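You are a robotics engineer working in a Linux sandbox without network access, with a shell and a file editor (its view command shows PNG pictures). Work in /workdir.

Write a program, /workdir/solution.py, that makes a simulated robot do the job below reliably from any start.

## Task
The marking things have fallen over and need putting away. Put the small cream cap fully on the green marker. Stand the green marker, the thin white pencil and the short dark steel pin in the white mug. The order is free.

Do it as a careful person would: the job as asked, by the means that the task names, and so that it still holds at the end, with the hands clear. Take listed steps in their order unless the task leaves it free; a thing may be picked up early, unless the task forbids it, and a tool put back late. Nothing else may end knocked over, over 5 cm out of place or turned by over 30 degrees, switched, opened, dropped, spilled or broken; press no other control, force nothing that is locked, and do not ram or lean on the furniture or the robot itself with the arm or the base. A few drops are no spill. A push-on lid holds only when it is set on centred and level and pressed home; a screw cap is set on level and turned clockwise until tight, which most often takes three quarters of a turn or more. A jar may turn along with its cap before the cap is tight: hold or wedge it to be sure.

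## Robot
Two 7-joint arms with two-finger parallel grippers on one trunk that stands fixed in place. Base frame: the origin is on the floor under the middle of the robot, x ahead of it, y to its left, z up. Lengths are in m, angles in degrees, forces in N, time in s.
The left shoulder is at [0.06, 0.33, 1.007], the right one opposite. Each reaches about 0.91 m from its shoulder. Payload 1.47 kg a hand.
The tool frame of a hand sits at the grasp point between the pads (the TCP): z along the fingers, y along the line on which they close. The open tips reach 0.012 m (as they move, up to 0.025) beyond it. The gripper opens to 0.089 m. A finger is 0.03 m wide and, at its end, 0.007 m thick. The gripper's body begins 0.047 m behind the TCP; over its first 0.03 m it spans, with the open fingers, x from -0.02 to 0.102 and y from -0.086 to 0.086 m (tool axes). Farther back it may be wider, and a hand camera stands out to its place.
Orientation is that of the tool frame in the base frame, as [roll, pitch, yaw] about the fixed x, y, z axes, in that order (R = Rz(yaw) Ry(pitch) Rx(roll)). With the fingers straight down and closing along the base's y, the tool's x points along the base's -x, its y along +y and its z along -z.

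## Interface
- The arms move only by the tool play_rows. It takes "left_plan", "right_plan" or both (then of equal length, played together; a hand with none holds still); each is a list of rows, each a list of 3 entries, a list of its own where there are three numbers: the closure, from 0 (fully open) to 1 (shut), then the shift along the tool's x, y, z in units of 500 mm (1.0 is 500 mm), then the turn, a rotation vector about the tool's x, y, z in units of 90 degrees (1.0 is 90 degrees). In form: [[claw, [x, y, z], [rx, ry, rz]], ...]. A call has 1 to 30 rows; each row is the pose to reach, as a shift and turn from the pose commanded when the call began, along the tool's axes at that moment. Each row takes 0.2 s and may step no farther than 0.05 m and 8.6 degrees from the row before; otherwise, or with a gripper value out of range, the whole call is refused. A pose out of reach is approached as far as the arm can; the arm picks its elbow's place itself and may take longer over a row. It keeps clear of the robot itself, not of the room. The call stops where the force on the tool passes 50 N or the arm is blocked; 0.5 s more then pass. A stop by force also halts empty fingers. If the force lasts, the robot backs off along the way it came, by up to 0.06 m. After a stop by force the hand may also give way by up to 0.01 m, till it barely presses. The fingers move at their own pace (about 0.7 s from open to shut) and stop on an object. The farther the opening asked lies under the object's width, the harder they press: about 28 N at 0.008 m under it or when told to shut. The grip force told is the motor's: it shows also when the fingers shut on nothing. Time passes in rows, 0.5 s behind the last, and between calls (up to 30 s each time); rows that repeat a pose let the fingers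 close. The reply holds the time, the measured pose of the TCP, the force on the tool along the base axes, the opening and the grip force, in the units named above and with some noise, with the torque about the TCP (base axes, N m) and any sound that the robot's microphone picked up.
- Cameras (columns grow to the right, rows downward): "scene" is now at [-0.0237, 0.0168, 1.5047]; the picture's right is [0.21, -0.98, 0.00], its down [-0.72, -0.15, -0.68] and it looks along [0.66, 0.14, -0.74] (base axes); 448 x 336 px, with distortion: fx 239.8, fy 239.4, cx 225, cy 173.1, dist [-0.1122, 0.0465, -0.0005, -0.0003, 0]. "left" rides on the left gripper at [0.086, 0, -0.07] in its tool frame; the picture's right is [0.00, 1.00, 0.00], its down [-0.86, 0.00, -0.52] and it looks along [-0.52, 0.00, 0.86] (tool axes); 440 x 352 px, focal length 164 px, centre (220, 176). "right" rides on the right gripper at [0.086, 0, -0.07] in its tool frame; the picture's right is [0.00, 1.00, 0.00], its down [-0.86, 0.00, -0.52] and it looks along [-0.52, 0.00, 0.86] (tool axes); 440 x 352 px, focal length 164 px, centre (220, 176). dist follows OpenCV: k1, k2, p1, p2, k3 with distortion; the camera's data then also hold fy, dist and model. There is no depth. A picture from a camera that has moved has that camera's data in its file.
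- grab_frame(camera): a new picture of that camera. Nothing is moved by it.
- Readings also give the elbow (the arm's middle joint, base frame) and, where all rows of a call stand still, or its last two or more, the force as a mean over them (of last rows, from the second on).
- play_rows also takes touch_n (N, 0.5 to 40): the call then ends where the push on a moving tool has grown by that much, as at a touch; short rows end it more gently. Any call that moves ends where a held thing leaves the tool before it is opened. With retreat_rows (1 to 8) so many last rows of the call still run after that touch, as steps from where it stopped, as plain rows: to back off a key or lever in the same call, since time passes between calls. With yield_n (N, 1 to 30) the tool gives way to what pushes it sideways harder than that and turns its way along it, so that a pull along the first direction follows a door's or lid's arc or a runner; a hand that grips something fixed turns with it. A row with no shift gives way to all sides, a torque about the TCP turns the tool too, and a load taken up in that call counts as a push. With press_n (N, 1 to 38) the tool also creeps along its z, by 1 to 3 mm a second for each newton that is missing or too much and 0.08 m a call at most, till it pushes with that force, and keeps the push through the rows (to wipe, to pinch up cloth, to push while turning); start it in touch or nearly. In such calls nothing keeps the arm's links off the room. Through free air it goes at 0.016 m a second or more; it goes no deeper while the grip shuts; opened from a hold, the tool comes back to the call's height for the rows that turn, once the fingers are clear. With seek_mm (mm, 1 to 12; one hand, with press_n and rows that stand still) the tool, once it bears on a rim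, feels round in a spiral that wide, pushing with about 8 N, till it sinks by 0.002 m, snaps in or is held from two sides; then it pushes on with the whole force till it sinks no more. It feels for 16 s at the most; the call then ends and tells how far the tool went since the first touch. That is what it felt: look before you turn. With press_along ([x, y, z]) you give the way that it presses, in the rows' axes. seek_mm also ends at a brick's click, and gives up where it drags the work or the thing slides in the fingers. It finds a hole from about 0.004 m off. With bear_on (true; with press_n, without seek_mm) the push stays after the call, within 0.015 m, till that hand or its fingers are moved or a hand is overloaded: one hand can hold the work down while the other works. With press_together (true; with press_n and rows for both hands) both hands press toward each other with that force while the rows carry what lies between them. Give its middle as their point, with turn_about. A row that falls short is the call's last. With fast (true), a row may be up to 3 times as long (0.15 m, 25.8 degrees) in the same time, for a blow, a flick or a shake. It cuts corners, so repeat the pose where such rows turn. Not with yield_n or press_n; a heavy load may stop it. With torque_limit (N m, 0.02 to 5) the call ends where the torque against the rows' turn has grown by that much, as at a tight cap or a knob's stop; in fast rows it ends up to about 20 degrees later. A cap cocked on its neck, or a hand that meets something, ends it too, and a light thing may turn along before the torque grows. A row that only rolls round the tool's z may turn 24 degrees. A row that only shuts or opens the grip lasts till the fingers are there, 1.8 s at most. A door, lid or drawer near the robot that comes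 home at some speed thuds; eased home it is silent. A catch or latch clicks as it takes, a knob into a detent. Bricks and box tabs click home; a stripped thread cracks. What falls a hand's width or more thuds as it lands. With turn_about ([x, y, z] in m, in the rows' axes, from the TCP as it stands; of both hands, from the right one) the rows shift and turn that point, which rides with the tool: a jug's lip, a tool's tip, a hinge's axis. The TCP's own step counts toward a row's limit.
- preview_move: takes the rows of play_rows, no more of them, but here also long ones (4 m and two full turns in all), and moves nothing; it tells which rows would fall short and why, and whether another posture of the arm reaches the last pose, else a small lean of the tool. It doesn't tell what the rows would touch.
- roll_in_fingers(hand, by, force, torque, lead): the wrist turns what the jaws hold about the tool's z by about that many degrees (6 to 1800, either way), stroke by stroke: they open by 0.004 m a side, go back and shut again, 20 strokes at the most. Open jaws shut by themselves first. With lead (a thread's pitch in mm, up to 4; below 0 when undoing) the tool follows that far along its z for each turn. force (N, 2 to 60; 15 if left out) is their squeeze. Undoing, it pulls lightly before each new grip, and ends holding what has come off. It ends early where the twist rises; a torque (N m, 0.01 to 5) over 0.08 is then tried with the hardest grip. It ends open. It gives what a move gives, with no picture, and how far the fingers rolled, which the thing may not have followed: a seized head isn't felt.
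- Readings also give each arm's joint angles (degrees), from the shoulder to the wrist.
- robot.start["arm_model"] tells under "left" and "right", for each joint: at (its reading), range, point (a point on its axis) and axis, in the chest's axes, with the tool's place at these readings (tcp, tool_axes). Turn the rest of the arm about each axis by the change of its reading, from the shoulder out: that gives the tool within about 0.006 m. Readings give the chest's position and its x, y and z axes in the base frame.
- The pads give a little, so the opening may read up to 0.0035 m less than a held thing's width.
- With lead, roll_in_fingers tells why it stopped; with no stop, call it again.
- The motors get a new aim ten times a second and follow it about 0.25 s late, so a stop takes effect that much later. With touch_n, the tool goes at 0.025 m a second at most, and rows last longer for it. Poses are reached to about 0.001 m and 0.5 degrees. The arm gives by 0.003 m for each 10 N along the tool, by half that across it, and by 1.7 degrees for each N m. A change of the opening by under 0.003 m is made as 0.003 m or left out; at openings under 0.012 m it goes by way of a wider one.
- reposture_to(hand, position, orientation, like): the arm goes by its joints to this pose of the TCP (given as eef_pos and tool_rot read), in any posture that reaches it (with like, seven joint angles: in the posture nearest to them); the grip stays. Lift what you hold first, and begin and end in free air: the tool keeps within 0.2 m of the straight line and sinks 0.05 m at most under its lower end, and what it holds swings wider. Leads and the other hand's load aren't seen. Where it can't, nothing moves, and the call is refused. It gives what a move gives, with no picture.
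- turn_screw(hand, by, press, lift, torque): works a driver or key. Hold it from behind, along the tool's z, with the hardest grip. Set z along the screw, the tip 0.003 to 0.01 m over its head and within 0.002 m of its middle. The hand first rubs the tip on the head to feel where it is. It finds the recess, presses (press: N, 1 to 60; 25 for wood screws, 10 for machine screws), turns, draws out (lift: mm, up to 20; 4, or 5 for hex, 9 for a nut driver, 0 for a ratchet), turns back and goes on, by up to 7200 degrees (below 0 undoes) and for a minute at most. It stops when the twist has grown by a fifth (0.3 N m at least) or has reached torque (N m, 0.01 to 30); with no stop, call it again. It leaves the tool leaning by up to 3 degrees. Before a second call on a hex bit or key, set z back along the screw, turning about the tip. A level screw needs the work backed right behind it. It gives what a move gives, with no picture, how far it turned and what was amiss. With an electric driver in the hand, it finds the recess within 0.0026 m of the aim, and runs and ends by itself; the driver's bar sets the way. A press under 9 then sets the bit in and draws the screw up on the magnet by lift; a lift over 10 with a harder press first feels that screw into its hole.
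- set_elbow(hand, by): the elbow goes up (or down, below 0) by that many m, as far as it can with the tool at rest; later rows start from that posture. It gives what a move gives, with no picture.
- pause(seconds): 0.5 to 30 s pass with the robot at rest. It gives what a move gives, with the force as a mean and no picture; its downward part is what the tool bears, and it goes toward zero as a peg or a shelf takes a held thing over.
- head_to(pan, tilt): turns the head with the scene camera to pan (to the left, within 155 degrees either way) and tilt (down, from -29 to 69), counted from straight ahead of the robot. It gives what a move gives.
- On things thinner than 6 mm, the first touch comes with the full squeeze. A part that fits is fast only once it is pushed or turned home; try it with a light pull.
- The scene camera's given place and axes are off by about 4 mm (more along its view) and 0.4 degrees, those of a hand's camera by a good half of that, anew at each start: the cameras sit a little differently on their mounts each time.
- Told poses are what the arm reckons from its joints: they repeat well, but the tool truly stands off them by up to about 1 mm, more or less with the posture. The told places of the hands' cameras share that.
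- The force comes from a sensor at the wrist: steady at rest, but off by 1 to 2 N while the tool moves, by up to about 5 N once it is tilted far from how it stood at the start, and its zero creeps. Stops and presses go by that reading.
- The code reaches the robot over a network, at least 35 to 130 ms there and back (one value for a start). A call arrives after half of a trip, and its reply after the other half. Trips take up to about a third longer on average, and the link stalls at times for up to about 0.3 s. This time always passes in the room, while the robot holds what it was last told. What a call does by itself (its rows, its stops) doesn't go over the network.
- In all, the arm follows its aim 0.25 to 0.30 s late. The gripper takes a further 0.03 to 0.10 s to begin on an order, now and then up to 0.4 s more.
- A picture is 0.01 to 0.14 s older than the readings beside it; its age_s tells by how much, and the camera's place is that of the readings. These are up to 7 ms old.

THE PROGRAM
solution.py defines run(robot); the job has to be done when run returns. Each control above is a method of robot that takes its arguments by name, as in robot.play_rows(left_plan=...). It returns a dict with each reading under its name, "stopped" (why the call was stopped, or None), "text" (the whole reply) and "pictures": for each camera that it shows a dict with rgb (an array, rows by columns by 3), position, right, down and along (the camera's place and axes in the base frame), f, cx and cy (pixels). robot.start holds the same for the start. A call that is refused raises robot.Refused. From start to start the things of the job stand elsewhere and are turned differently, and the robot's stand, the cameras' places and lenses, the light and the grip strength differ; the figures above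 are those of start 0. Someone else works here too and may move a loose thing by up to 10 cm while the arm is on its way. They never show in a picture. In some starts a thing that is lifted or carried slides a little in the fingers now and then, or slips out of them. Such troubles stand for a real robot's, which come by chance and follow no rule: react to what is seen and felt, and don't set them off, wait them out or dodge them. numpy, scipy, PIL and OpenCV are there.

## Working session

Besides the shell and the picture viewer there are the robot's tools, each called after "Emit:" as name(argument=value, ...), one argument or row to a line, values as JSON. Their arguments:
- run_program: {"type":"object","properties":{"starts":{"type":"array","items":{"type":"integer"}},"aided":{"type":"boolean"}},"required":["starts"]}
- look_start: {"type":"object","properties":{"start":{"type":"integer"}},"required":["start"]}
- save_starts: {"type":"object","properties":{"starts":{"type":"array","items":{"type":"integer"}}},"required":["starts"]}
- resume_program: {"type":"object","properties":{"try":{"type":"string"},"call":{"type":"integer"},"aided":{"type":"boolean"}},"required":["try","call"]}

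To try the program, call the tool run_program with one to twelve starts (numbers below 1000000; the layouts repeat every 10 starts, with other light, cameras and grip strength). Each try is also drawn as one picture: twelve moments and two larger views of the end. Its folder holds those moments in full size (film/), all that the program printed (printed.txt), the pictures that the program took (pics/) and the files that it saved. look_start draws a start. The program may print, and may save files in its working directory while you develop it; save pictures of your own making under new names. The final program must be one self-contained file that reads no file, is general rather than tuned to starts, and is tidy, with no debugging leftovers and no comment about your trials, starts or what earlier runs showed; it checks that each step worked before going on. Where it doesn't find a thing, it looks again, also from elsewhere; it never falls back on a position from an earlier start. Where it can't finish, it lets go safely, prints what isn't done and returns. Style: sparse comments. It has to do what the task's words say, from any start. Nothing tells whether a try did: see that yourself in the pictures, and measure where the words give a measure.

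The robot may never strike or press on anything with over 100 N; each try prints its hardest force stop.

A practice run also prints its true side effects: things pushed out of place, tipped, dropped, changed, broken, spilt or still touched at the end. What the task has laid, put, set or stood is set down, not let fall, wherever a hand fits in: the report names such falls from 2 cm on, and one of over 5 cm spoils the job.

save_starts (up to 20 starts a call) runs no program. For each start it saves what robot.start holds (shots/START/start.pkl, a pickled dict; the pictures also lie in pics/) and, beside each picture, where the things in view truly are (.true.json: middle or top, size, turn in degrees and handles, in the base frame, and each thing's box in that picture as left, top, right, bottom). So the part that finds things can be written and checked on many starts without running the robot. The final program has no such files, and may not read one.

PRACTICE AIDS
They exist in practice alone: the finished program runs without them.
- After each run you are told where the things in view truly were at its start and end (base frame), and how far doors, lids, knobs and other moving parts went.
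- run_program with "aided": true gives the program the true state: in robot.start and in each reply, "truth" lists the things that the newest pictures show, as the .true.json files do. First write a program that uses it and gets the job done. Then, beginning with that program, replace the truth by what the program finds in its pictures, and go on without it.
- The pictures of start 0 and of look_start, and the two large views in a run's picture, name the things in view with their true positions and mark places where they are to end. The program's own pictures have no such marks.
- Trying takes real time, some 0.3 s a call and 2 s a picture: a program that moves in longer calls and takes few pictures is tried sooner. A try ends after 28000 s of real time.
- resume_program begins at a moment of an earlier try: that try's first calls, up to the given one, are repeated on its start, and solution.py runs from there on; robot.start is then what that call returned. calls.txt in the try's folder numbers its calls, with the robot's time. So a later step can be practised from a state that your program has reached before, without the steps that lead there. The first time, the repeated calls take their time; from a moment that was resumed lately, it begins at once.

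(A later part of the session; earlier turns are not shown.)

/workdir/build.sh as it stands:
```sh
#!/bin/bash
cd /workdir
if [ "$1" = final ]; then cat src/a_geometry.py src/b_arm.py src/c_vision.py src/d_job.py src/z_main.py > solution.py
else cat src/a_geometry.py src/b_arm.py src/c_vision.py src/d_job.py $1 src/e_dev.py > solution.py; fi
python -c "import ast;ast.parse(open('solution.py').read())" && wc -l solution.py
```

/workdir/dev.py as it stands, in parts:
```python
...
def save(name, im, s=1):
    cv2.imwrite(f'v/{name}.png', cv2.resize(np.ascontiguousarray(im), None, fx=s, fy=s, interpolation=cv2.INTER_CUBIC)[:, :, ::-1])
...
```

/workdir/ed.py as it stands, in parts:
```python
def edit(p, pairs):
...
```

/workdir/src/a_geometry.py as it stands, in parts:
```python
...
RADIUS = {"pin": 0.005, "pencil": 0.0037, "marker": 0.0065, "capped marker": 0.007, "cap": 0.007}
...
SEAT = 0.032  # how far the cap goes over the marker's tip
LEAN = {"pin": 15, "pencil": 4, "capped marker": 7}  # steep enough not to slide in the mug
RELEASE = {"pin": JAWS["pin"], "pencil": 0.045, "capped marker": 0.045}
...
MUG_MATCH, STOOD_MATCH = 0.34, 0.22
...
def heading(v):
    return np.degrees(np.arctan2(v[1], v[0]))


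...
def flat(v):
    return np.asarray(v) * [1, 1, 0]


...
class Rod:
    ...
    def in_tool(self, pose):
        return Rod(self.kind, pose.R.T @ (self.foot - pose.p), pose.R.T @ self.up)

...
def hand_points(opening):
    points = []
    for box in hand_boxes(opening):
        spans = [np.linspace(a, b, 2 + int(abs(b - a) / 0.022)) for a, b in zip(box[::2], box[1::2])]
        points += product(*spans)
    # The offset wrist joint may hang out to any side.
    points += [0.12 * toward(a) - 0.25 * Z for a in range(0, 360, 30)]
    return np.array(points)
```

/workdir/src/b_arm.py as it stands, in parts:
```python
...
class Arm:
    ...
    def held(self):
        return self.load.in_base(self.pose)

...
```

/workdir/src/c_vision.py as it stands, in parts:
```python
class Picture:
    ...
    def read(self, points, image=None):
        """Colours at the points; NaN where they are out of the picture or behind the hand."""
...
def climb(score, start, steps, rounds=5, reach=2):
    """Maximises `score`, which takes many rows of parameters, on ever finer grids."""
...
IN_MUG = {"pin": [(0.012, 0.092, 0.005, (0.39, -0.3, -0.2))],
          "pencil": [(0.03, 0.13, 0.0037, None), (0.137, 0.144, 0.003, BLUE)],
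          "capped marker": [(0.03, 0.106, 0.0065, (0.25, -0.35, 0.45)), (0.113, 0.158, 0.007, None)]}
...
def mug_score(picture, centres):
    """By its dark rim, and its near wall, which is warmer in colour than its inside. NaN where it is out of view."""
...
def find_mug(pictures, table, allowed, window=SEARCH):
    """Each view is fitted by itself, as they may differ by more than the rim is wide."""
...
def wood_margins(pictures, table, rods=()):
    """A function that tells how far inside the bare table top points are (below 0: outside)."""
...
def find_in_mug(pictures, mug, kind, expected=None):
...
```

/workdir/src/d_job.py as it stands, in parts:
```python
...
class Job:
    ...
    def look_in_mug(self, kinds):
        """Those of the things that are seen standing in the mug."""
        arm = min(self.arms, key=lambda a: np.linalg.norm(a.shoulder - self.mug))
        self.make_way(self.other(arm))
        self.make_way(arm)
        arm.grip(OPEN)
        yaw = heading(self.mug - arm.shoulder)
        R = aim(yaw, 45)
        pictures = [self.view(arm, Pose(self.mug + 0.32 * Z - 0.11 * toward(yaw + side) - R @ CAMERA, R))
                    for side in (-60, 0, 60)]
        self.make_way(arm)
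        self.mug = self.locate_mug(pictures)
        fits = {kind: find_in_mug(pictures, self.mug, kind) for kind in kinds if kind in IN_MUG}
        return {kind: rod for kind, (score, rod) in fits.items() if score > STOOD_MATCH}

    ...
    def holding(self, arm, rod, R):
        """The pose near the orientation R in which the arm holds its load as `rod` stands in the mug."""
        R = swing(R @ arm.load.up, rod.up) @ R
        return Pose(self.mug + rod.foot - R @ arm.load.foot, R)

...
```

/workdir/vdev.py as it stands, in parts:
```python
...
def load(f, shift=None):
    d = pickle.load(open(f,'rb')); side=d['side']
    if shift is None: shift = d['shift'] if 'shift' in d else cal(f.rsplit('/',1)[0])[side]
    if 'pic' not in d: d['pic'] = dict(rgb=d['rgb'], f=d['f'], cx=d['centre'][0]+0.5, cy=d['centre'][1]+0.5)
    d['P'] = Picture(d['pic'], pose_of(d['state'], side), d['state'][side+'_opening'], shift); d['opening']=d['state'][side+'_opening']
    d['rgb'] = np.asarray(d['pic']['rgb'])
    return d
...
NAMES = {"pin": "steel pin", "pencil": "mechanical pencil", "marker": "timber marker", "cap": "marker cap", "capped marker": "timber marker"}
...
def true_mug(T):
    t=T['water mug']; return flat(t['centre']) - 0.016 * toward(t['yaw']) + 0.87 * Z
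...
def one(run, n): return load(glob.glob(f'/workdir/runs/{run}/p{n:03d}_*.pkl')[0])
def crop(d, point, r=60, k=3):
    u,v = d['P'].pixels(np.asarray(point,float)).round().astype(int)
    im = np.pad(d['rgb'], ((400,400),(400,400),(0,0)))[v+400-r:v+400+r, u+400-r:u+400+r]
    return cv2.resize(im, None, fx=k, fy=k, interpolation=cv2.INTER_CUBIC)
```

```bash
cd /workdir && sed -n 330,650p src/d_job.py; cat src/e_dev.py src/z_main.py; cat t10.py
```

```text
        touched = arm.play(arm.line(arm.pose, goal.moved(doubt * up), 0.005), touch_n=4)
        touched = touched or arm.slide(-(doubt + deeper) * up, 0.001, touch_n=2.5)
        return arm.pose.p[2] - goal.p[2] if touched else None

    def feel_table(self, height):
        rise = (height - self.table) * Z
        self.table, self.table_felt = height, True
        self.mug = None if self.mug is None else self.mug + rise
        for rod in self.lying.values():
            rod.foot = rod.foot + rise

    def grasp(self, arm, kind, pose):
        rod = self.lying[kind]
        arm.grip(JAWS[kind])
        hover = pose.moved((0.04 if rod.upright else 0.03) * Z)
        self.go(arm, hover)
        arm.settle(hover)
        self.confirm(arm, rod)
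        if rod.upright:
            if arm.play(arm.line(arm.pose, pose, 0.005), touch_n=3):
                raise Setback("the fingers met something on their way to the cap")
        else:
            doubt = 0.003 if self.table_felt else 0.007
            above = self.lower(arm, pose, doubt, doubt + 0.003)
            if above is not None and above > doubt:
                raise Setback(f"the fingers met something on their way to the {kind}")
            if above is not None:
                self.feel_table(arm.pose.p[2] - TIP)
            arm.slide((self.table + TIP + 0.0009 - arm.pose.p[2]) * Z)
            self.confirm(arm, rod)
        arm.grip(0)
        if not arm.holds(kind):
            arm.grip(JAWS[kind])
            raise Setback(f"the {kind} was not where the fingers closed")
        arm.load = rod.in_tool(arm.pose)
        arm.load.foot[1] = 0
        arm.load.up = unit(arm.load.up * [1, 0, 1])
        del self.lying[kind]
        arm.slide(0.03 * Z, 0.008)
        self.check_loads()

    def free_spots(self, count):
        spots = grid(self.table, 0.025).reshape(-1, 3)
        costs = (np.linalg.norm(flat(spots) - self.home, axis=1) + np.maximum(0.09 - self.margin(spots), 0) * 5
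                 + np.maximum(0.05 - np.minimum(self.clearance(spots), self.leeway(spots)), 0) * 5)
        return spots[np.argsort(costs)[:count]]

    def put_down(self, arm):
        """Sets the held thing on a free place from which it is easy to take again."""
        load = arm.load

        def placing(spot, yaw):
            R, standing = aim(yaw), load.up[2] < -0.6
            up = Z if standing else unit(flat(R @ load.up))
            R = swing(R @ load.up, up) @ R
            rod = Rod(load.kind, spot if standing else spot + RADIUS[load.kind] * Z - LENGTH[load.kind] / 2 * up, up)
            pose, points = Pose(rod.foot - R @ load.foot, R), rod.points()
            return (self.hand_cost(arm, pose, load.kind) + 2 * np.linalg.norm(flat(spot) - self.home)
                    + 2 * short_of(self.clearance(points).min(), 0.04) + short_of(self.leeway(points).min(), 0.03)
                    + 2 * short_of(self.margin(points).min(), 0.06)), rod, pose

        spots = self.free_spots(30)
        options = [cheapest(placing(spot, yaw) for spot in spots) for yaw in range(0, 360, 30)]
        _, rod, pose = cheapest((cost + cheapest(self.grasps(rod))[0], rod, pose) for cost, rod, pose in options)
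        self.go(arm, pose.moved(0.025 * Z))
        self.lower(arm, pose, 0.005, 0.006)
        self.check_loads()
        arm.grip(arm.read("opening") + 0.008)
        self.lying[rod.kind] = rod
        arm.slide(0.04 * Z, 0.008)

    # ---- capping

    def over(self, marker, left_pose, gap):
        """The right hand's pose with the cap in line over the marker's tip, the two hands closing crosswise."""
        arm, load = self.right, self.right.load
        side = unit(np.cross(marker.up, left_pose.R[:, 1]))
        own = np.column_stack([load.up, Y, np.cross(load.up, Y)])
        turns = [np.column_stack([marker.up, y, np.cross(marker.up, y)]) @ own.T for y in (side, -side)]
        poses = [Pose(marker.top + gap * marker.up - R @ load.foot, R) for R in turns]
        return min(poses, key=lambda pose: arm.strain(pose) + abs(arm.twist(pose)) / 300)

    def stations(self):
        """Poses for the left hand in which it holds the marker out, low over the table."""
        left, right = self.arms
        for spot, yaw, tilt in product(self.free_spots(12), (-60, -30, -90), (65, 45)):
            R = aim(yaw, tilt)
            pose = Pose(spot + 0.025 * Z - R @ left.load.foot, R)
            met = self.over(left.load.in_base(pose), pose, -SEAT)
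            points = np.vstack([pose.to_base(left.outline()), met.to_base(right.outline())])
            yield (left.strain(pose) + right.strain(met) + abs(yaw + 60) / 200 + abs(tilt - 65) / 100
                   + np.linalg.norm(flat(spot) - self.home) + short_of(self.leeway(points).min(), 0.03)
                   + short_of(min(self.clearance(points).min(), points[:, 2].min() - self.table), 0.015)), pose

    def line_up(self, before):
        """Each hand's camera sees how far the other hand's thing is off to the side."""
        left, right = self.arms
        for _ in range(5):
            self.go(right, self.over(left.held, left.pose, GAP))
            right.settle(self.over(left.held, left.pose, GAP))
            cap, marker = right.held, left.held
            cap_score, cap_seen = fit_newcomer(left.look(), before, cap, right.pose, 0.022, 0.012, 0.008)
            marker_score, marker_seen = fit_held_marker(right.look(), marker, left.pose)
            if cap_score > 0.35:
                right.load = cap_seen.in_tool(right.pose)
            if marker_score > 0.35:
                marker_seen.foot = marker_seen.at((marker.top - marker_seen.top) @ marker_seen.up)
                left.load = marker_seen.in_tool(left.pose)
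            miss = right.held.foot - left.held.top
            if np.linalg.norm(np.cross(miss, marker.up)) < 0.0012 and angle(right.held.up, left.held.up) < 3:
                return

    def press_cap(self, offset):
        """Pushes the cap over the tip; tells whether it went home, and backs off if it did not."""
        left, right = self.arms
        marker = left.held
        goal = self.over(marker, left.pose, 0.006)
        right.settle(goal.moved(goal.R[:, 1] * offset[0] + left.pose.R[:, 1] * offset[1]))
        start, zero = right.pose, right.read("wrist_force")

        def depth():
            return (left.held.top - right.held.foot) @ marker.up

        def push():
            return np.subtract(right.read("wrist_force"), zero) @ marker.up

        right.slide(-(0.006 + SEAT - 0.003) * marker.up, 0.003, touch_n=4)
        home = "snap" in right.heard
        if depth() > SEAT - 0.012 or push() < 2:
            for _ in range(14):
                if push() > (10 if home else 24) or depth() > SEAT + 0.012 or (push() > 5 and depth() < SEAT - 0.012):
                    break
                right.slide(-(0.0015 if home else 0.003) * marker.up)
                home = home or "snap" in right.heard
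        home = home or (push() > 20 and abs(depth() - SEAT) < 0.003)
        if not home:
            right.play(right.line(right.pose, start, 0.008))
        for _ in range(12):
            if not home or push() < 2:
                break
            right.slide(np.clip(push() * 0.0004, 0.001, 0.004) * marker.up)
        self.check_loads()
        return home

    def cap_marker(self):
        left, right = self.arms
        self.pick("marker")
        aside = max(0, self.lying["cap"].middle[1] + 0.3 - left.pose.p[1])
        self.go(left, self.lifted_clear(left, left.pose.moved(aside * Y)), 0.02)
        self.pick("cap")
        _, station = cheapest(self.stations())
        waiting = self.over(left.load.in_base(station), station, GAP).moved(-0.12 * Y)
        self.go(right, self.lifted_clear(right, waiting), 0.02)
        self.go(left, station)
        before = left.look()
        for offset in 0.0015 * np.array([(0, 0), (0, 0), (1, 0), (-1, 0), (0, 1), (0, -1)]):
            self.line_up(before)
            if self.press_cap(offset):
                break
        else:
            self.go(right, self.lifted_clear(right, waiting), 0.02)
            raise Setback("the cap does not go on")
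        self.capped = True
        left.load.kind = "capped marker"
        right.grip(0.03)
        right.slide(-0.06 * right.pose.R[:, 2])
        self.make_way(right)
        self.put_down(left)

    # ---- standing things in the mug

    def holding(self, arm, rod, R):
        """The pose near the orientation R in which the arm holds its load as `rod` stands in the mug."""
        R = swing(R @ arm.load.up, rod.up) @ R
        return Pose(self.mug + rod.foot - R @ arm.load.foot, R)

    def stances(self, arm, avoid):
        """Ways to set the held thing down in the mug so that it leans steeply against the rim."""
        kind, other = arm.load.kind, self.other(arm)
        gap = 0.005 if kind == "pin" else 0.002
        out = MUG_INNER - RADIUS[kind] - gap - (MUG_HEIGHT - MUG_FLOOR) * np.tan(np.radians(LEAN[kind]))
        outline, ahead = hand_points(RELEASE[kind]), heading(self.mug - arm.shoulder)
        for side in range(0, 360, 15):
            rod = Rod(kind, out * toward(side) + MUG_FLOOR * Z, turn(Z, side) @ turn(Y, LEAN[kind]) @ Z)
            apart = min([1] + [o.distance(rod.points()).min() for o in self.stood.values()])
            cost = 2 * short_of(apart, 0.025) + sum(angle(toward(side), flat(a.up)) < 40 for a in avoid)
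            for swerve in (30, 37, 44):  # a level hand that points straight ahead would flip the wrist over
                pose = self.holding(arm, rod, aim(ahead - arm.sign * swerve, 90))
                points = pose.to_base(outline)
                yield (cost + max(arm.strain(pose), arm.strain(pose.moved(RISE))) + abs(swerve - 37) / 200
                       + short_of(self.clearance(points).min(), 0.008) + short_of(other.distance(points).min(), 0.03)
                       + short_of(points[:, 2].min() - self.table, 0.03) + 0.5 * pose.R[2, 2]
                       + 0.2 * abs(toward(side) @ pose.R[:, 1])), rod, pose

    def lookouts(self, arm, work):
        """Poses from which this hand's camera sees the mug, and side on what the other hand holds over it."""
        other = self.other(arm)
        for yaw, distance in product(-arm.sign * np.arange(20, 121, 10), (0.23, 0.27, 0.32)):
            R = aim(yaw, 60)
            pose = Pose(self.mug + MUG_HEIGHT * Z + distance * (0.74 * Z - 0.67 * toward(yaw)) - R @ CAMERA, R)
            points = pose.to_base(hand_points(OPEN))
            gap = min(other.distance(points, at).min() for at in (work, work.moved(RISE), other.pose))
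            yield (arm.strain(pose) + 2 * short_of(gap, 0.04) + short_of(self.leeway(points).min(), 0.01)
                   + 3 * distance - abs(toward(yaw) @ work.R[:, 1])), pose

    def let_go(self, arm, rod):
        """Leans the thing on the rim and draws the open fingers straight back, as rising ones might catch it."""
        arm.slide(0.001 * rod.up + 0.004 * (rod.kind != "pin") * unit(flat(rod.up)), 0.002)
        arm.grip(RELEASE[rod.kind])
        back = unit(np.maximum(-arm.pose.R[:, 2], [-1, -1, 0]))
        arm.slide(0.03 * back, 0.006)
        arm.slide(0.065 * back)
        arm.grip(OPEN)
        arm.slide(0.04 * Z)

    def stand(self, arm):
        kind, other, avoid = arm.load.kind, self.other(arm), []
        if arm.load.up[0] < 0:  # a pin taken by its other end
            arm.load = arm.load.flipped()
        _, rod, pose = cheapest(self.stances(arm, avoid))
        self.go(arm, self.lifted_clear(arm, pose.moved(RISE - 0.085 * X)), 0.02)
        other.grip(OPEN)
        self.go(other, cheapest(self.lookouts(other, pose))[1], 0.03)
        before = other.look()
        self.mug = self.locate_mug([before])
        for _ in range(6):
            pose = self.holding(arm, rod, pose.R)
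            self.go(arm, pose.moved(RISE))
            picture, held = other.look(), arm.held
            if np.linalg.norm(self.locate_mug([picture]) - self.mug) > 0.006:
                raise Setback("the mug has moved")
            score, seen = fit_newcomer(picture, before, held, arm.pose, 0.07, 0, 0.002)
            if score < 0.35:
                raise Setback(f"the {kind} is not seen in the hand")
            arm.load = seen.in_tool(arm.pose)
            if np.linalg.norm(seen.foot - held.foot) < 0.008:
                pose = self.holding(arm, rod, pose.R)
                arm.settle(pose.moved(RISE))
                above = self.lower(arm, pose, 0.008, 0.016, rod.up)
                # A touch that comes early at several places is the floor: the thing has slid in the fingers.
                if not arm.holds(kind) or (above is not None and above < 0.008 + 0.005 * len(avoid)):
                    break
                avoid.append(rod)
                arm.play(arm.line(arm.pose, pose.moved(RISE), 0.015))
            _, rod, pose = cheapest(self.stances(arm, avoid))
        else:
            raise Setback(f"found no way down into the mug for the {kind}")
        self.let_go(arm, rod)
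        pictures = [other.look(), arm.look()]
        self.mug = self.locate_mug(pictures[:1])
        score, rod = find_in_mug(pictures, self.mug, kind, rod)
        if score < STOOD_MATCH:
            raise Setback(f"the {kind} is not seen in the mug")
        self.stood[kind] = rod

    # ---- the whole job

    def free_hands(self):
        for arm in reversed(self.arms):
            if arm.pose.p[2] < self.table + 0.08:
                arm.slide(0.05 * Z)
        for arm in reversed(self.arms):
            if arm.load is not None:
                self.clear_for(arm)
                self.put_down(arm)

    def undone(self):
        return ["cap"] * (not self.capped) + [kind for kind in IN_MUG if kind not in self.stood]

    def do(self, step):
        needed = ["marker", "cap"] if step == "cap" else [step]
        for kind in needed:
            if kind not in self.lying:
                raise NotFound(f"the {kind} is not to be seen")
        if step == "cap":
            self.cap_marker()
        elif self.mug is None:
            raise NotFound("the mug is not to be seen")
        else:
            self.stand(self.pick(step))

    def run(self):
        failures, known, checked = Counter(), False, False
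        while True:
            steps = [step for step in self.undone() if self.capped or step != "capped marker"]
            steps += ["check"] * (bool(self.stood) and not checked)
            step = next((step for step in steps if failures[step] < PATIENCE), None)
            if step is None:
                break
            try:
                if not known:
                    self.free_hands()
                    self.survey()
                    known = True
                elif step == "check":
                    failures[step] += 3
                    seen = self.look_in_mug(self.stood)
                    checked = known = len(seen) == len(self.stood)
                    self.stood = seen
                else:
                    checked = False
                    self.do(step)
            except (Setback, self.robot.Refused) as why:
                print(f"{why}; looking again")
                failures[step] += 4 if isinstance(why, NotFound) else 1
                known = False
        self.finish()

    def finish(self):
        for _ in range(3):
            try:
                self.free_hands()
                for arm in self.arms:
                    self.make_way(arm)
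                break
            except (Setback, self.robot.Refused) as why:
                print(why)
        for step in self.undone():
            print("Not done:", "the cap is not on the marker" if step == "cap" else f"the {step} is not in the mug")

import pickle, sys, traceback, time
NAMES = {"pin": "steel pin", "pencil": "mechanical pencil", "marker": "timber marker", "cap": "marker cap", "capped marker": "timber marker"}
FAULT = globals().get('FAULT', None)
class Spy:
    def __init__(s, robot):
        s._r = robot; s.start = robot.start; s.Refused = robot.Refused; s.T = {t['name']: t for t in robot.start.get('truth', [])}; s.job = None; s.rel = {}; s.k = 0; s.log = open('log.txt', 'w')
    def say(s, *a):
        print(f'[{s.k}]', *a, file=s.log, flush=True)
    def __getattr__(s, name):
        def call(**kw):
            try: rep = getattr(s._r, name)(**kw); s.k += 1
            except s.Refused as e: s.say('REFUSED', name, e); raise
            new = {t['name']: t for t in rep.get('truth', [])}
            if rep.get('heard') or (rep['stopped'] and 'as much as was asked' not in rep['stopped']): s.say('heard', rep.get('heard'), 'stop', (rep['stopped'] or '')[:110])
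            held = {}
            for arm in s.job.arms:
                if arm.load is not None and arm.side + '_eef_pos' in rep:
                    held[NAMES[arm.load.kind]] = Pose(np.array(rep[arm.side + '_eef_pos']), Rotation.from_euler('xyz', rep[arm.side + '_tool_rot'], degrees=True).as_matrix()), arm
            mine = {NAMES[a.load.kind] for a in s.job.arms if a.load} | ({'marker cap'} if s.job.capped else set())
            for n, t in new.items():
                if n in held:
                    pose, arm = held[n]
                    r = pose.R.T @ (np.array(t['centre']) - pose.p); key = (n, arm.side)
                    if key not in s.rel or np.linalg.norm(r - s.rel[key]) > 0.003:
                        m = arm.load.middle if arm.load.kind != 'capped marker' else None
                        s.say('in hand', n, arm.side, np.round(r * 1000, 1), 'model', None if m is None else np.round(m * 1000, 1), 'tilt', t['tilt'], 'exp', round(angle(pose.R @ arm.load.up, Z)), 'op', rep[arm.side + '_opening']); s.rel[key] = r
                elif n in s.T and np.linalg.norm(np.subtract(t['centre'], s.T[n]['centre'])) > 0.0025 and n not in mine:
                    s.say('MOVED', n, s.T[n]['centre'], '->', t['centre'], 'yaw', s.T[n]['yaw'], t['yaw'], 'tilt', s.T[n]['tilt'], t['tilt'], sys._getframe(3).f_code.co_name, sys._getframe(4).f_code.co_name)
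            s.T.update(new)
            return rep
        return call

def instrument(spy):
    G = globals(); count = [0]
    def verr(kind, rod):
        t = spy.T.get(NAMES[kind])
        if t is None or rod is None or rod.foot is None: return ''
        mid = rod.at(LENGTH['marker'] / 2) if kind == 'capped marker' else rod.middle
        return f"err {np.round((mid - t['centre']) * 1000, 1)} tilt {t['tilt']} hd {heading(rod.up):.0f}/{(t['yaw'] + 270) % 360 - 180:.0f}"
    def wrap(name, fmt):
        f = G[name]
        def g(*a, **k):
            r = f(*a, **k)
            if sys._getframe(1).f_code.co_name not in ('find_lying',): spy.say(name, sys._getframe(1).f_code.co_name, fmt(a, r))
            return r
        G[name] = g
    wrap('find_lying', lambda a, r: f'{a[1]} n={len(a[0])} {r[0]:.2f} {verr(a[1], r[1])}')
    wrap('fit_lying', lambda a, r: f'{a[1].kind} {r[0]:.2f} {verr(a[1].kind, r[1])}')
    wrap('find_standing_cap', lambda a, r: f'n={len(a[0])} {r[0]:.2f} {verr("cap", r[1])}')
    def mugerr(m):
        t = spy.T.get('water mug')
        return '' if t is None or m is None else np.round((m - (np.array(t['centre']) - 0.016 * toward(t['yaw'])))[:2] * 1000, 1)
    wrap('find_mug', lambda a, r: f'n={len(a[0])} {r[0]:.2f} {mugerr(r[1])} table {a[1]:.4f}')
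    wrap('find_in_mug', lambda a, r: f'{a[2]} n={len(a[0])} {r[0]:.2f} lean {angle(r[1].up, Z):.0f} true {spy.T.get(NAMES[a[2]], {}).get("tilt")}')
    wrap('mouth_darkness', lambda a, r: f'{r:.2f} hd {heading(a[1].up):.0f}')
    wrap('fit_newcomer', lambda a, r: f'{a[2].kind} {r[0]:.2f} dfoot {np.round(a[3].R.T @ (r[1].foot - a[2].foot) * 1000, 1)} dang {angle(r[1].up, a[2].up):.1f}')
    wrap('fit_held_marker', lambda a, r: f'{r[0]:.2f} dtop {np.round(a[2].R.T @ (r[1].top - a[1].top) * 1000, 1)} dang {angle(r[1].up, a[1].up):.1f}')
    look = Arm.look
    def look2(arm):
        P = look(arm); count[0] += 1
        names = [sys._getframe(k).f_code.co_name for k in range(1, 4)]
        tag = [n for n in names if n not in ('view', '<listcomp>')][0]
        job = spy.job
        pickle.dump(dict(rgb=np.round(np.exp(P.whole) - 10).astype(np.uint8), f=P.f, centre=P.centre, side=arm.side, truth=dict(spy.T), shift=np.median(arm.shifts, axis=0), k=spy.k, table=job.table, mug=job.mug,
                         rods={k: (r.foot, r.up) for k, r in job.lying.items()}, stood=list(job.stood), loads={a.side: (a.load.kind, a.load.foot, a.load.up) for a in job.arms if a.load},
                         state={k: v for k, v in job.state.items() if k not in ('pictures', 'truth', 'text', 'arm_model')}), open(f'p{count[0]:03d}_{tag}.pkl', 'wb'))
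        return P
    Arm.look = look2
    def trace(name, fmt=lambda a, r: ''):
        f = getattr(Job, name)
        def g(*a, **k):
            if name in ('stand', 'pick', 'survey', 'cap_marker', 'put_down'): checkpoint(a[0], spy, name)
            try: r = f(*a, **k)
            except Setback as e:
                if 'get there' in str(e) and not getattr(e, 'told', 0): spy.say([x.read('joint angles') for x in a[0].arms], [x.read('eef_pos') for x in a[0].arms])
                if not getattr(e, 'told', 0): spy.say('SETBACK', name, e); e.told = 1
                raise
            spy.say('done', name, fmt(a, r)); return r
        setattr(Job, name, g)
    trace('choose_grasp', lambda a, r: f'{a[1]} {r[0].side} {r[2]} interim {r[3]} cost {cheapest(a[0].grasps(a[0].lying[a[1]]))[0]:.2f} yaw {heading(r[1].R[:, 0]):.0f}')
    trace('lower', lambda a, r: r if r is None else round(r * 1000, 1))
    trace('press_cap', lambda a, r: r)
    for n in ('survey', 'pick', 'grasp', 'put_down', 'cap_marker', 'stand', 'unwind'): trace(n)

def checkpoint(job, spy, name):
    pack = lambda r: r and (r.kind, r.foot.tolist(), r.up.tolist())
    d = dict(k=spy.k, table=float(job.table), felt=job.table_felt, capped=job.capped, mug=None if job.mug is None else job.mug.tolist(), home=None if job.home is None else job.home.tolist(),
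             lying=[pack(r) for r in job.lying.values()], stood=[pack(r) for r in job.stood.values()], arms=[(a.asked, pack(a.load), np.array(a.shifts).tolist()) for a in job.arms], T=spy.T,
             margin=None if job.margin is None else np.round(job.margin(grid(0, 0.005)), 3).tolist())
    open(f'ck{spy.k:03d}_{name}.txt', 'w').write(repr(d))

def restored(spy, d):
    job = Job.__new__(Job); job.robot = spy; job.state = dict(spy.start); spy.k = d['k']; spy.T = {**d['T'], **spy.T}
    job.left, job.right = job.arms = [Arm(spy, job.state, side) for side in ("left", "right")]
    rod = lambda t: t and Rod(t[0], np.array(t[1]), np.array(t[2]))
    job.table, job.table_felt, job.capped = d['table'], d['felt'], d['capped']; job.mug, job.home = np.array(d['mug']), np.array(d['home'])
    job.lying, job.stood = ({t[0]: rod(t) for t in d[n]} for n in ('lying', 'stood')); job.mistaken = defaultdict(list)
    for a, (asked, load, shifts) in zip(job.arms, d['arms']): a.asked, a.load, a.shifts = asked, rod(load), [np.array(x) for x in shifts]
    M = np.array(d['margin'])
    job.margin = lambda at: ndimage.map_coordinates(M, np.moveaxis(at[..., :2] - SEARCH[:, 0], -1, 0) / 0.005, order=1, cval=-1)
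    return job

def run(robot):
    spy = Spy(robot); instrument(spy); t0 = time.process_time()
    job = restored(spy, CK) if 'CK' in globals() else Job(spy); spy.job = job
    try:
        if not (FAULT and FAULT(job, spy)): job.run()
    except Exception:
        traceback.print_exc()
    spy.say('END', {k.split()[-1]: (v['tilt'], v['foot_top_z'][0]) for k, v in spy.T.items() if 'board' not in k}, 'cpu', round(time.process_time() - t0), 'time', job.state['time_s'])


def run(robot):
    Job(robot).run()
from vdev import *
from multiprocessing import Pool
import itertools, warnings; warnings.simplefilter('ignore')
def job(fs):
    ds=[load(f) for f in fs]; ps=[d['P'] for d in ds]; T=ds[-1]['truth']
    if 'water mug' not in T: return None
    m=true_mug(T); table=ds[-1]['table']
    mg=wood_margins(ps if len(ps)>=4 else ps,table) if len(ps)==6 else (lambda p: np.ones(p.shape[:-1]))
    s,c=find_mug(ps,table,lambda p:(mg(p)>-0.06)&(np.linalg.norm(flat(p-m),axis=-1)<0.03))
    f,cf=find_mug(ps,table,lambda p:(mg(p)>-0.06)&(np.linalg.norm(flat(p-m),axis=-1)>0.03), SEARCH if len(ps)>3 else around(m,0.1))
    return fs[0][5:],len(ps),round(float(s),2),np.round((c-m)[:2]*1000,1).tolist(),round(float(f),2),len(ds[0]['stood'])
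sets=[]
for run in sorted(glob.glob('runs/024_*')+glob.glob('runs/030_*')+glob.glob('runs/014_*')):
    fs=sorted(glob.glob(run+'/p*.pkl'))
    for tag,g in itertools.groupby(fs,key=lambda f:f.split('_',2)[-1][:-4]):
        g=list(g)
        if tag=='overview':
            sets.append(g[:6])
            if len(g)>=10: sets.append(g[6:10])
        if tag=='look_in_mug': sets.append(g[:3])
        if tag=='stand': sets.append(g[1:2])
with Pool(8) as p: R=[r for r in p.map(job,sets) if r]
for n in (6,4,3,1):
    Q=[r for r in R if r[1]==n]; print(n,len(Q),'true',np.sort([r[2] for r in Q])[:10],'false',np.sort([r[4] for r in Q])[-8:],'err',np.abs([r[3] for r in Q]).mean(0).round(1),np.sort([np.hypot(*r[3]) for r in Q])[-6:].round(1))
for r in R:
    if r[2]<r[4]+0.1: print(r)
```

```bash
cd /workdir && nproc && cat vdev.py ed.py lg.sh rel.sh res.sh && ls runs | tail -30 && ls runs/030_*41* | head -80
```

```text
2
import pickle, glob
exec(open('/workdir/src/a_geometry.py').read()); exec(open('/workdir/src/c_vision.py').read())
from dev import save, tile
def pose_of(st, side): return Pose(np.array(st[side+'_eef_pos']), Rotation.from_euler('xyz', st[side+'_tool_rot'], degrees=True).as_matrix())
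def load(f, shift=None):
    d = pickle.load(open(f,'rb')); side=d['side']
    if shift is None: shift = d['shift'] if 'shift' in d else cal(f.rsplit('/',1)[0])[side]
    if 'pic' not in d: d['pic'] = dict(rgb=d['rgb'], f=d['f'], cx=d['centre'][0]+0.5, cy=d['centre'][1]+0.5)
    d['P'] = Picture(d['pic'], pose_of(d['state'], side), d['state'][side+'_opening'], shift); d['opening']=d['state'][side+'_opening']
    d['rgb'] = np.asarray(d['pic']['rgb'])
    return d
_c={}
def cal(run):
    if run not in _c:
        _c[run]={}
        for f in sorted(glob.glob(run+'/p*_survey.pkl'))[:2]:
            d=load(f,np.zeros(3)); _c[run][d['side']]=camera_shift(d['P'],d['opening'])
    return _c[run]
NAMES = {"pin": "steel pin", "pencil": "mechanical pencil", "marker": "timber marker", "cap": "marker cap", "capped marker": "timber marker"}
def true_rod(T, kind):
    t = T[NAMES[kind]]
    up = toward(t['yaw'] + 90) if t['tilt'] > 45 else Z
    L = LENGTH['marker' if kind == 'capped marker' else kind]
    return Rod(kind, np.array(t['centre']) - up * L / 2, up)
def true_mug(T):
    t=T['water mug']; return flat(t['centre']) - 0.016 * toward(t['yaw']) + 0.87 * Z
def rgb(log): return np.nan_to_num(np.exp(log)-10).clip(0,255).astype(np.uint8)
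def one(run, n): return load(glob.glob(f'/workdir/runs/{run}/p{n:03d}_*.pkl')[0])
def crop(d, point, r=60, k=3):
    u,v = d['P'].pixels(np.asarray(point,float)).round().astype(int)
    im = np.pad(d['rgb'], ((400,400),(400,400),(0,0)))[v+400-r:v+400+r, u+400-r:u+400+r]
    return cv2.resize(im, None, fx=k, fy=k, interpolation=cv2.INTER_CUBIC)
def edit(p, pairs):
    s=open(p).read()
    for a,b in pairs:
        if isinstance(a,tuple):
            i=s.index(a[0]); j=s.index(a[1],i) if a[1] else len(s); s=s[:i]+b+s[j:]
        else:
            assert s.count(a)==1,(a,s.count(a)); s=s.replace(a,b)
    open(p,'w').write(s)
#!/bin/bash
for r in runs/$1_start*; do echo "== $r"; grep -E "MOVED|SETBACK|END|REFUSED|thud|force|interim True" $r/log.txt | grep -v -E "MOVED steel pin.*tilt (1[0-9]|16[0-9]) (1[0-9]|2[0-2]|16[0-9]|15[89]) stand" | sed 's/mechanical //; s/timber //; s/; the commanded.*//' | cut -c1-150 | awk '!seen[substr($0,index($0,"]"))]++' | head -${2:-14}; grep -A12 Traceback $r/printed.txt | tail -6; done
#!/bin/bash
for r in runs/$1_start*; do echo "== $r"; grep -E "fit_newcomer stand|done lower|find_in_mug|MOVED|SETBACK|REFUSED|thud|force|interim True|END" $r/log.txt | awk '/fit_newcomer/{k=$4; d=$0; sub(/.*dfoot/,"",d); sc=$(NF>0?5:5); if(k=="capped")sc=$6; f=1; next} /done lower/{if(f) printf "%s %s %s lower %s\n", k, sc, d, $4; f=0; next} {sub(/yaw.*tilt/,"tilt"); gsub(/mechanical |timber |steel |water /,""); print "     ", $0}' | grep -v -E "MOVED pin.*tilt (1[0-9]|16[0-9]) (1[0-9]|2[0-3]|16[0-9]|15[789]) " | cut -c1-175 | head -${2:-24}; done
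#!/bin/bash
# res.sh RUN CKFILE extra.py
(echo -n "CK = "; cat runs/$1/$2; echo; cat $3) > /tmp/extra.py; ./build.sh /tmp/extra.py
019_start24
020_start24
021_start24
022_start24
023_start21
024_start31
024_start32
024_start33
024_start34
024_start35
024_start36
024_start37
024_start38
024_start39
024_start40
025_start38
026_start38
027_start38
028_start38
029_start38
030_start41
030_start42
030_start43
030_start44
030_start45
030_start46
030_start47
030_start48
030_start49
030_start50
calls.txt
ck000_survey.txt
ck018_cap_marker.txt
ck018_pick.txt
ck031_pick.txt
ck079_put_down.txt
ck083_pick.txt
ck096_stand.txt
ck101_put_down.txt
ck106_survey.txt
ck122_pick.txt
ck133_stand.txt
ck150_pick.txt
ck164_stand.txt
ck180_pick.txt
ck192_stand.txt
ck218_survey.txt
ck249_pick.txt
ck260_survey.txt
film
film.png
log.txt
p001_overview.pkl
p002_overview.pkl
p003_overview.pkl
p004_overview.pkl
p005_overview.pkl
p006_overview.pkl
p007_inspect.pkl
p008_confirm.pkl
p009_confirm.pkl
p010_inspect.pkl
p011_inspect.pkl
p012_confirm.pkl
p013_cap_marker.pkl
p014_line_up.pkl
p015_line_up.pkl
p016_line_up.pkl
p017_line_up.pkl
p018_line_up.pkl
p019_line_up.pkl
p020_inspect.pkl
p021_confirm.pkl
p022_confirm.pkl
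p023_stand.pkl
p024_overview.pkl
p025_overview.pkl
p026_overview.pkl
p027_overview.pkl
p028_overview.pkl
p029_overview.pkl
p030_inspect.pkl
p031_confirm.pkl
p032_confirm.pkl
p033_stand.pkl
p034_stand.pkl
p035_stand.pkl
p036_stand.pkl
p037_inspect.pkl
p038_confirm.pkl
p039_confirm.pkl
p040_stand.pkl
p041_stand.pkl
p042_stand.pkl
p043_stand.pkl
p044_inspect.pkl
p045_confirm.pkl
p046_confirm.pkl
p047_stand.pkl
p048_stand.pkl
p049_stand.pkl
p050_stand.pkl
p051_look_in_mug.pkl
p052_look_in_mug.pkl
p053_look_in_mug.pkl
p054_overview.pkl
p055_overview.pkl
p056_overview.pkl
p057_overview.pkl
p058_overview.pkl
```

```bash
cd /workdir && python - <<'E'
s=open('t10.py').read()
s=s.replace("with Pool(8) as p: R=[r for r in p.map(job,sets) if r]","sets=[s for s in sets if s]\nimport time; t0=time.time()\nwith Pool(2) as p: R=[r for r in p.map(job,sets) if r]\nprint(time.time()-t0); pickle.dump(R,open('/tmp/R.pkl','wb'))")
s=s.replace("+glob.glob('runs/014_*')","")
open('t10.py','w').write(s)
E
OMP_NUM_THREADS=1 OPENBLAS_NUM_THREADS=1 timeout 560 python t10.py
```

```text
238.75077509880066
6 43 true [0.21 0.45 0.46 0.47 0.47 0.48 0.48 0.49 0.49 0.49] false [0.23 0.23 0.24 0.24 0.24 0.25 0.26 0.29] err [2.1 1. ] [ 3.3  3.3  4.2  4.4  7.5 14.5]
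4 17 true [0.28 0.28 0.29 0.45 0.52 0.56 0.57 0.59 0.59 0.6 ] false [0.18 0.18 0.19 0.19 0.19 0.2  0.22 0.24] err [0.8 0.9] [1.3 1.7 1.8 2.3 2.7 3.1]
3 38 true [0.49 0.5  0.58 0.58 0.58 0.64 0.64 0.65 0.65 0.65] false [0.16 0.16 0.16 0.17 0.18 0.19 0.19 0.2 ] err [0.5 1. ] [1.8 1.9 2.  2.1 2.3 3.1]
1 61 true [0.43 0.44 0.45 0.46 0.48 0.5  0.52 0.52 0.53 0.53] false [0.24 0.24 0.25 0.25 0.27 0.27 0.34 0.34] err [0.7 1.1] [2.7 2.8 2.8 2.8 2.8 3.4]
('024_start38/p063_overview.pkl', 4, 0.28, [-1.0, -0.7], 0.24, 2)
('024_start38/p086_overview.pkl', 4, 0.29, [-1.5, -0.9], 0.22, 2)
('024_start38/p109_overview.pkl', 4, 0.28, [-0.5, 0.4], 0.2, 2)
('030_start44/p001_overview.pkl', 6, 0.21, [14.0, 3.6], 0.19, 0)
```

```bash
cd /workdir && head -30 runs/030_start44/log.txt | cut -c1-160; python - <<'E'
from vdev import *
ds=[one('030_start44',n) for n in range(1,7)]
ims=[]
for d in ds:
    m=true_mug(d['truth']); print(m.round(4), d['table'], d['shift'])
    P=d['P']; im=crop(d,m+0.06*Z,60,3)
    print(climb(lambda rows: np.nan_to_num(mug_score(P, rows)), flat(m)+d['table']*Z,[0.002,0.002,0]))
    ims.append(im)
save(np.vstack([np.hstack(ims[:3]),np.hstack(ims[3:])]),'m44') if False else cv2.imwrite('v/m44.png',np.vstack([np.hstack(ims[:3]),np.hstack(ims[3:])])[...,::-1])
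E
```

```text
[18] find_lying find marker n=1 0.67 err [ 5.3 -1.  -6. ] tilt 90 hd 0/0
[18] find_mug survey n=6 0.16 [9.8 2.6] table 0.8675
[18] find_lying find marker n=6 0.70 err [ 2.3 -0.8 -2. ] tilt 90 hd -0/0
[18] find_lying find pencil n=6 0.74 err [ 3.3 -0.4 -2.8] tilt 90 hd -0/0
[18] find_lying find pin n=6 0.88 err [ 0.5 -0.4 -2.5] tilt 90 hd 0/0
[18] find_standing_cap find n=6 0.86 err [ 0.8  0.5 -2. ] tilt 0 hd 0/0
[28] find_mug survey n=4 0.29 [ 0.4 -0.8] table 0.8675
[38] find_mug survey n=4 0.31 [-0.2 -1.6] table 0.8675
[38] done survey 
[38] done choose_grasp marker left marker interim False cost 0.17 yaw -0
[40] find_lying find marker n=1 0.74 err [ 1.3  1.  -2. ] tilt 90 hd -0/0
[40] done choose_grasp marker left marker interim False cost 0.17 yaw -0
[45] fit_lying confirm marker 0.76 err [-0.5  1.  -2. ] tilt 90 hd -1/0
[47] done lower 1.9
[49] fit_lying confirm marker 0.75 err [-0.2  1.2  0.9] tilt 90 hd -1/0
[51] in hand timber marker left [ 1.6  0.3 19.2] model [ 2.7  0.  19.5] tilt 90 exp 90 op 0.013
[51] done grasp 
[51] done pick 
[51] done choose_grasp cap right cap interim False cost 0.16 yaw 90
[55] find_standing_cap find n=2 0.85 err [-0.4  1.2  0.9] tilt 0 hd 0/0
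[55] done choose_grasp cap right cap interim False cost 0.16 yaw 90
[60] find_standing_cap confirm n=1 0.88 err [-0.4  2.5  0.9] tilt 0 hd 0/0
[63] in hand marker cap right [-1.2  0.4 25.6] model [-0.3  0.  25.7] tilt 0 exp 0 op 0.0148
[63] done grasp 
[63] done pick 
[70] fit_newcomer line_up cap 0.99 dfoot [ 0.   0.  -0.8] dang 0.1
[71] fit_held_marker line_up 0.74 dtop [-4.5  0.   0.8] dang 1.3
[73] fit_newcomer line_up cap 0.99 dfoot [ 0.3  0.  -0. ] dang 0.5
[74] fit_held_marker line_up 0.72 dtop [-4.3  0.   0.2] dang 0.2
[81] heard snap stop 
[7.017e-01 3.000e-04 8.700e-01] 0.8635000000000003 [-0.00107813 -0.00028125 -0.00098438]
(array([ 0.69397808, -0.0074983 ,  0.8635    ]), np.float32(0.0))
[7.017e-01 3.000e-04 8.700e-01] 0.8635000000000003 [-0.001125   -0.00028125 -0.00103125]
(array([ 0.69922808, -0.0056233 ,  0.8635    ]), np.float32(0.13028055))
[7.017e-01 3.000e-04 8.700e-01] 0.8635000000000003 [-0.001125   -0.00028125 -0.00103125]
(array([0.69872808, 0.0031267 , 0.8635    ]), np.float32(0.116138935))
[7.017e-01 3.000e-04 8.700e-01] 0.8635000000000003 [-0.00075     0.00407813  0.004875  ]
(array([ 0.69397808, -0.0074983 ,  0.8635    ]), np.float32(0.0))
[7.017e-01 3.000e-04 8.700e-01] 0.8635000000000003 [-0.00075     0.00403125  0.004875  ]
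(array([0.69735308, 0.0047517 , 0.8635    ]), np.float32(0.14625601))
[7.017e-01 3.000e-04 8.700e-01] 0.8635000000000003 [-0.00075     0.00403125  0.004875  ]
(array([0.70447808, 0.0008767 , 0.8635    ]), np.float32(0.37908623))
```

View /workdir/v/m44.png

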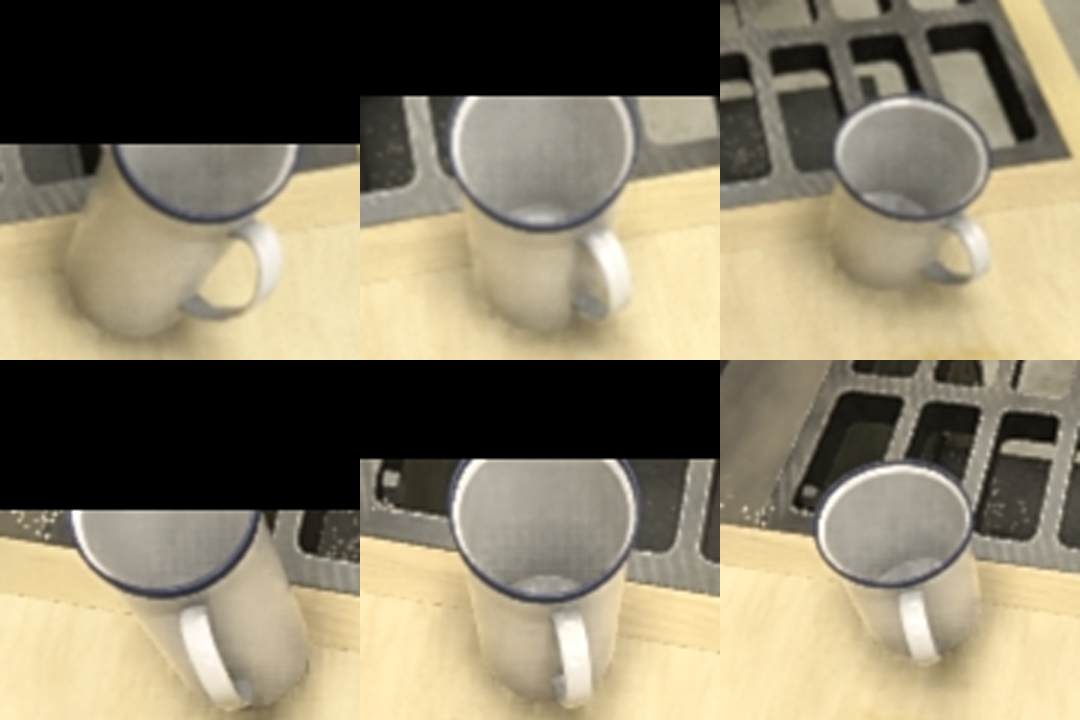

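```bash
cd /workdir && python - <<'E'
from vdev import *
import warnings; warnings.simplefilter('ignore')
ds=[one('030_start44',n) for n in range(1,7)]
ps=[d['P'] for d in ds]; m=true_mug(ds[-1]['truth'])
for table in (0.8635,0.8675,0.87,0.873,0.876):
    mg=wood_margins(ps,table)
    s,c=find_mug(ps,table,lambda p:(mg(p)>-0.06)); print(table,s,(c-m).round(4))
E
grep -h "find_mug survey n=6" runs/0[23]*/log.txt | awk '{print $NF}' | sort | uniq -c | awk '{printf "%s ", $2}'
```

```text
0.8635 0.21284037828445435 [ 0.014   0.0036 -0.0065]
0.8675 0.46818459033966064 [ 0.0016 -0.0018 -0.0025]
0.87 0.5315348505973816 [-0.0001 -0.0013  0.    ]
0.873 0.5827440619468689 [-0.0022 -0.0011  0.003 ]
0.876 0.6074464917182922 [-0.0042  0.0001  0.006 ]
0.8650 0.8655 0.8660 0.8665 0.8670 0.8675 0.8680 0.8685 0.8690 0.8692 0.8694 0.8699 0.8702 0.8703 0.8704 0.8705 
```

```bash
cd /workdir && grep -h "find_in_mug" runs/01[4-9]*/log.txt runs/0[23]*/log.txt | sed 's/capped marker/cm/' | awk '{absent=($NF>70 && $NF<110); print $4,$5,(absent?"absent":"present"),$6}' | sort | awk '{k=$1" "$2" "$3; a[k]=a[k]" "$4} END{for(k in a) print k":"a[k]}' | sort | cut -c1-260
```

```text
cm n=2 absent: 0.07 0.07
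cm n=2 present: 0.25 0.37 0.40 0.42 0.43 0.43 0.43 0.44 0.46 0.46 0.46 0.47 0.47 0.48 0.50 0.51 0.51 0.51 0.52 0.55 0.55 0.59 0.60 0.61 0.64
cm n=3 absent: 0.06 0.06 0.06 0.06 0.06 0.06 0.06 0.06 0.07 0.07 0.07 0.07 0.07 0.07 0.07 0.07
cm n=3 present: 0.24 0.26 0.27 0.29 0.29 0.33 0.34 0.36 0.37 0.37 0.38 0.41 0.41 0.43 0.44 0.47 0.48 0.48 0.51 0.53 0.54 0.56 0.56 0.57 0.62 0.64
pencil n=2 present: 0.33 0.35 0.36 0.38 0.42 0.44 0.45 0.48 0.50 0.51 0.54 0.56 0.60 0.64 0.66 0.68 0.69 0.70 0.72 0.74 0.77 0.78 0.80 0.80 0.80 0.87
pencil n=3 present: 0.36 0.42 0.42 0.45 0.46 0.46 0.47 0.53 0.54 0.56 0.56 0.57 0.57 0.60 0.65 0.66 0.69 0.71 0.72 0.73 0.75 0.76 0.77 0.78 0.78 0.80
pin n=2 present: 0.50 0.52 0.53 0.55 0.56 0.56 0.57 0.59 0.62 0.63 0.64 0.65 0.65 0.65 0.65 0.65 0.67 0.69 0.70 0.70 0.71 0.73 0.74 0.74 0.74 0.75
pin n=3 present: 0.19 0.21 0.25 0.25 0.28 0.29 0.29 0.32 0.33 0.39 0.41 0.43 0.45 0.45 0.49 0.49 0.51 0.51 0.51 0.52 0.53 0.55 0.59 0.62 0.64 0.68 0.73 0.74
```

```bash
cd /workdir && cat > t11.py <<'E'
from vdev import *
import itertools, warnings; warnings.simplefilter('ignore')
from multiprocessing import Pool
def job(fs):
    ds=[load(f) for f in fs]; ps=[d['P'] for d in ds]; d=ds[-1]
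    return [(k,len(d['stood']),round(float(find_in_mug(ps,d['mug'],k)[0]),2)) for k in IN_MUG if k not in d['stood'] and 70<d['truth'][NAMES[k]]['tilt']<110]
sets=[]
for run in sorted(glob.glob('runs/024_*')+glob.glob('runs/030_*')):
    fs=sorted(glob.glob(run+'/p*.pkl'))
    for tag,g in itertools.groupby(fs,key=lambda f:f.split('_',2)[-1][:-4]):
        g=list(g)
        if tag=='stand' and len(g)>=4: sets.append(g[-2:])
with Pool(2) as p: R=sum(p.map(job,sets),[])
for k,g in itertools.groupby(sorted(R),key=lambda r:r[:2]): print(k,[r[2] for r in g])
E
OMP_NUM_THREADS=1 timeout 560 python t11.py
```

```text
('capped marker', 0) [0.06, 0.06, 0.06, 0.06, 0.06, 0.06, 0.06, 0.06, 0.06, 0.06, 0.06, 0.06, 0.06, 0.06, 0.07, 0.07, 0.07, 0.07, 0.07, 0.07]
('capped marker', 1) [0.06, 0.06, 0.07, 0.07, 0.07, 0.07, 0.07, 0.07, 0.07, 0.07, 0.07, 0.07, 0.07, 0.07, 0.07, 0.07, 0.07, 0.07, 0.07, 0.08, 0.08]
('capped marker', 2) [0.07, 0.07]
('pencil', 0) [0.07, 0.09, 0.09, 0.09, 0.09, 0.09, 0.09, 0.1, 0.1, 0.1, 0.1, 0.1, 0.11, 0.11, 0.12, 0.12, 0.13, 0.13, 0.14, 0.15]
```

```bash
cd /workdir && python - <<'E'
from ed import edit
edit('src/a_geometry.py',[
("        spans = [np.linspace(a, b, 2 + int(abs(b - a) / 0.022)) for a, b in zip(box[::2], box[1::2])]\n",
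 "        step = 0.01 if box[5] > 0.01 else 0.022\n        spans = [np.linspace(a, b, 2 + int(abs(b - a) / step)) for a, b in zip(box[::2], box[1::2])]\n"),
('"pencil": 4,','"pencil": 6,'),
])
edit('src/d_job.py',[
("        outline, ahead = hand_points(RELEASE[kind]), heading(self.mug - arm.shoulder)\n",
 "        outline = np.vstack([hand_points(opening) for opening in np.linspace(2 * RADIUS[kind], RELEASE[kind], 3)])\n        ahead = heading(self.mug - arm.shoulder)\n"),
("""            arm.load = seen.in_tool(arm.pose)
            if np.linalg.norm(seen.foot - held.foot) < 0.008:
                pose = self.holding(arm, rod, pose.R)
""","""            if np.linalg.norm(seen.foot - held.foot) > 0.005:
                arm.load = seen.in_tool(arm.pose)
            else:
"""),
("0.004 * (rod.kind != \"pin\")","0.003 * (rod.kind != \"pin\")"),
("if score > STOOD_MATCH}","if score > STOOD_MATCH - 0.06 * (kind in self.stood)}"),
])
E
./build.sh; grep -n "hand_points(" src/*.py | wc -l; python - <<'E'
exec(open('/workdir/src/a_geometry.py').read()); print(len(hand_points(0.02)))
E
cat /tmp/x5.py /tmp/verb.py; ls /tmp/x*.py
```

```text
1452 solution.py
5
566
def FAULT(job, spy):
    arm = job.pick('capped marker')
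    let_go = job.let_go
    def lg(a, rod):
        t = spy.T[NAMES[rod.kind]]; print('rel side', round(heading(a.pose.R.T[[2,1]] @ flat(rod.up) )), t['centre'], t['tilt'], a.read('joint angles'), spy.T['water mug']['centre'])
        take = a.take
        def tk(rep):
            r = take(rep); t = spy.T[NAMES[rod.kind]]; print('   ', t['centre'], t['tilt'], spy.T['water mug']['centre']); return r
        a.take = tk; let_go(a, rod); a.take = take
    job.let_go = lg
    try: job.stand(arm)
    except Setback as e: print(e)
    return True
def verbose(arm):
    take = arm.take
    def t(reply):
        r = take(reply)
        print(sys._getframe(2).f_code.co_name, sys._getframe(3).f_code.co_name, reply['time_s'], arm.read('eef_pos'), np.round(arm.read('joint angles')).astype(int).tolist(), arm.read('wrist_force'), reply['text'].split('time_s')[0][:150].strip())
        return r
    arm.take = t
/tmp/x1.py
/tmp/x2.py
/tmp/x3.py
/tmp/x4.py
/tmp/x5.py
/tmp/x6.py
```

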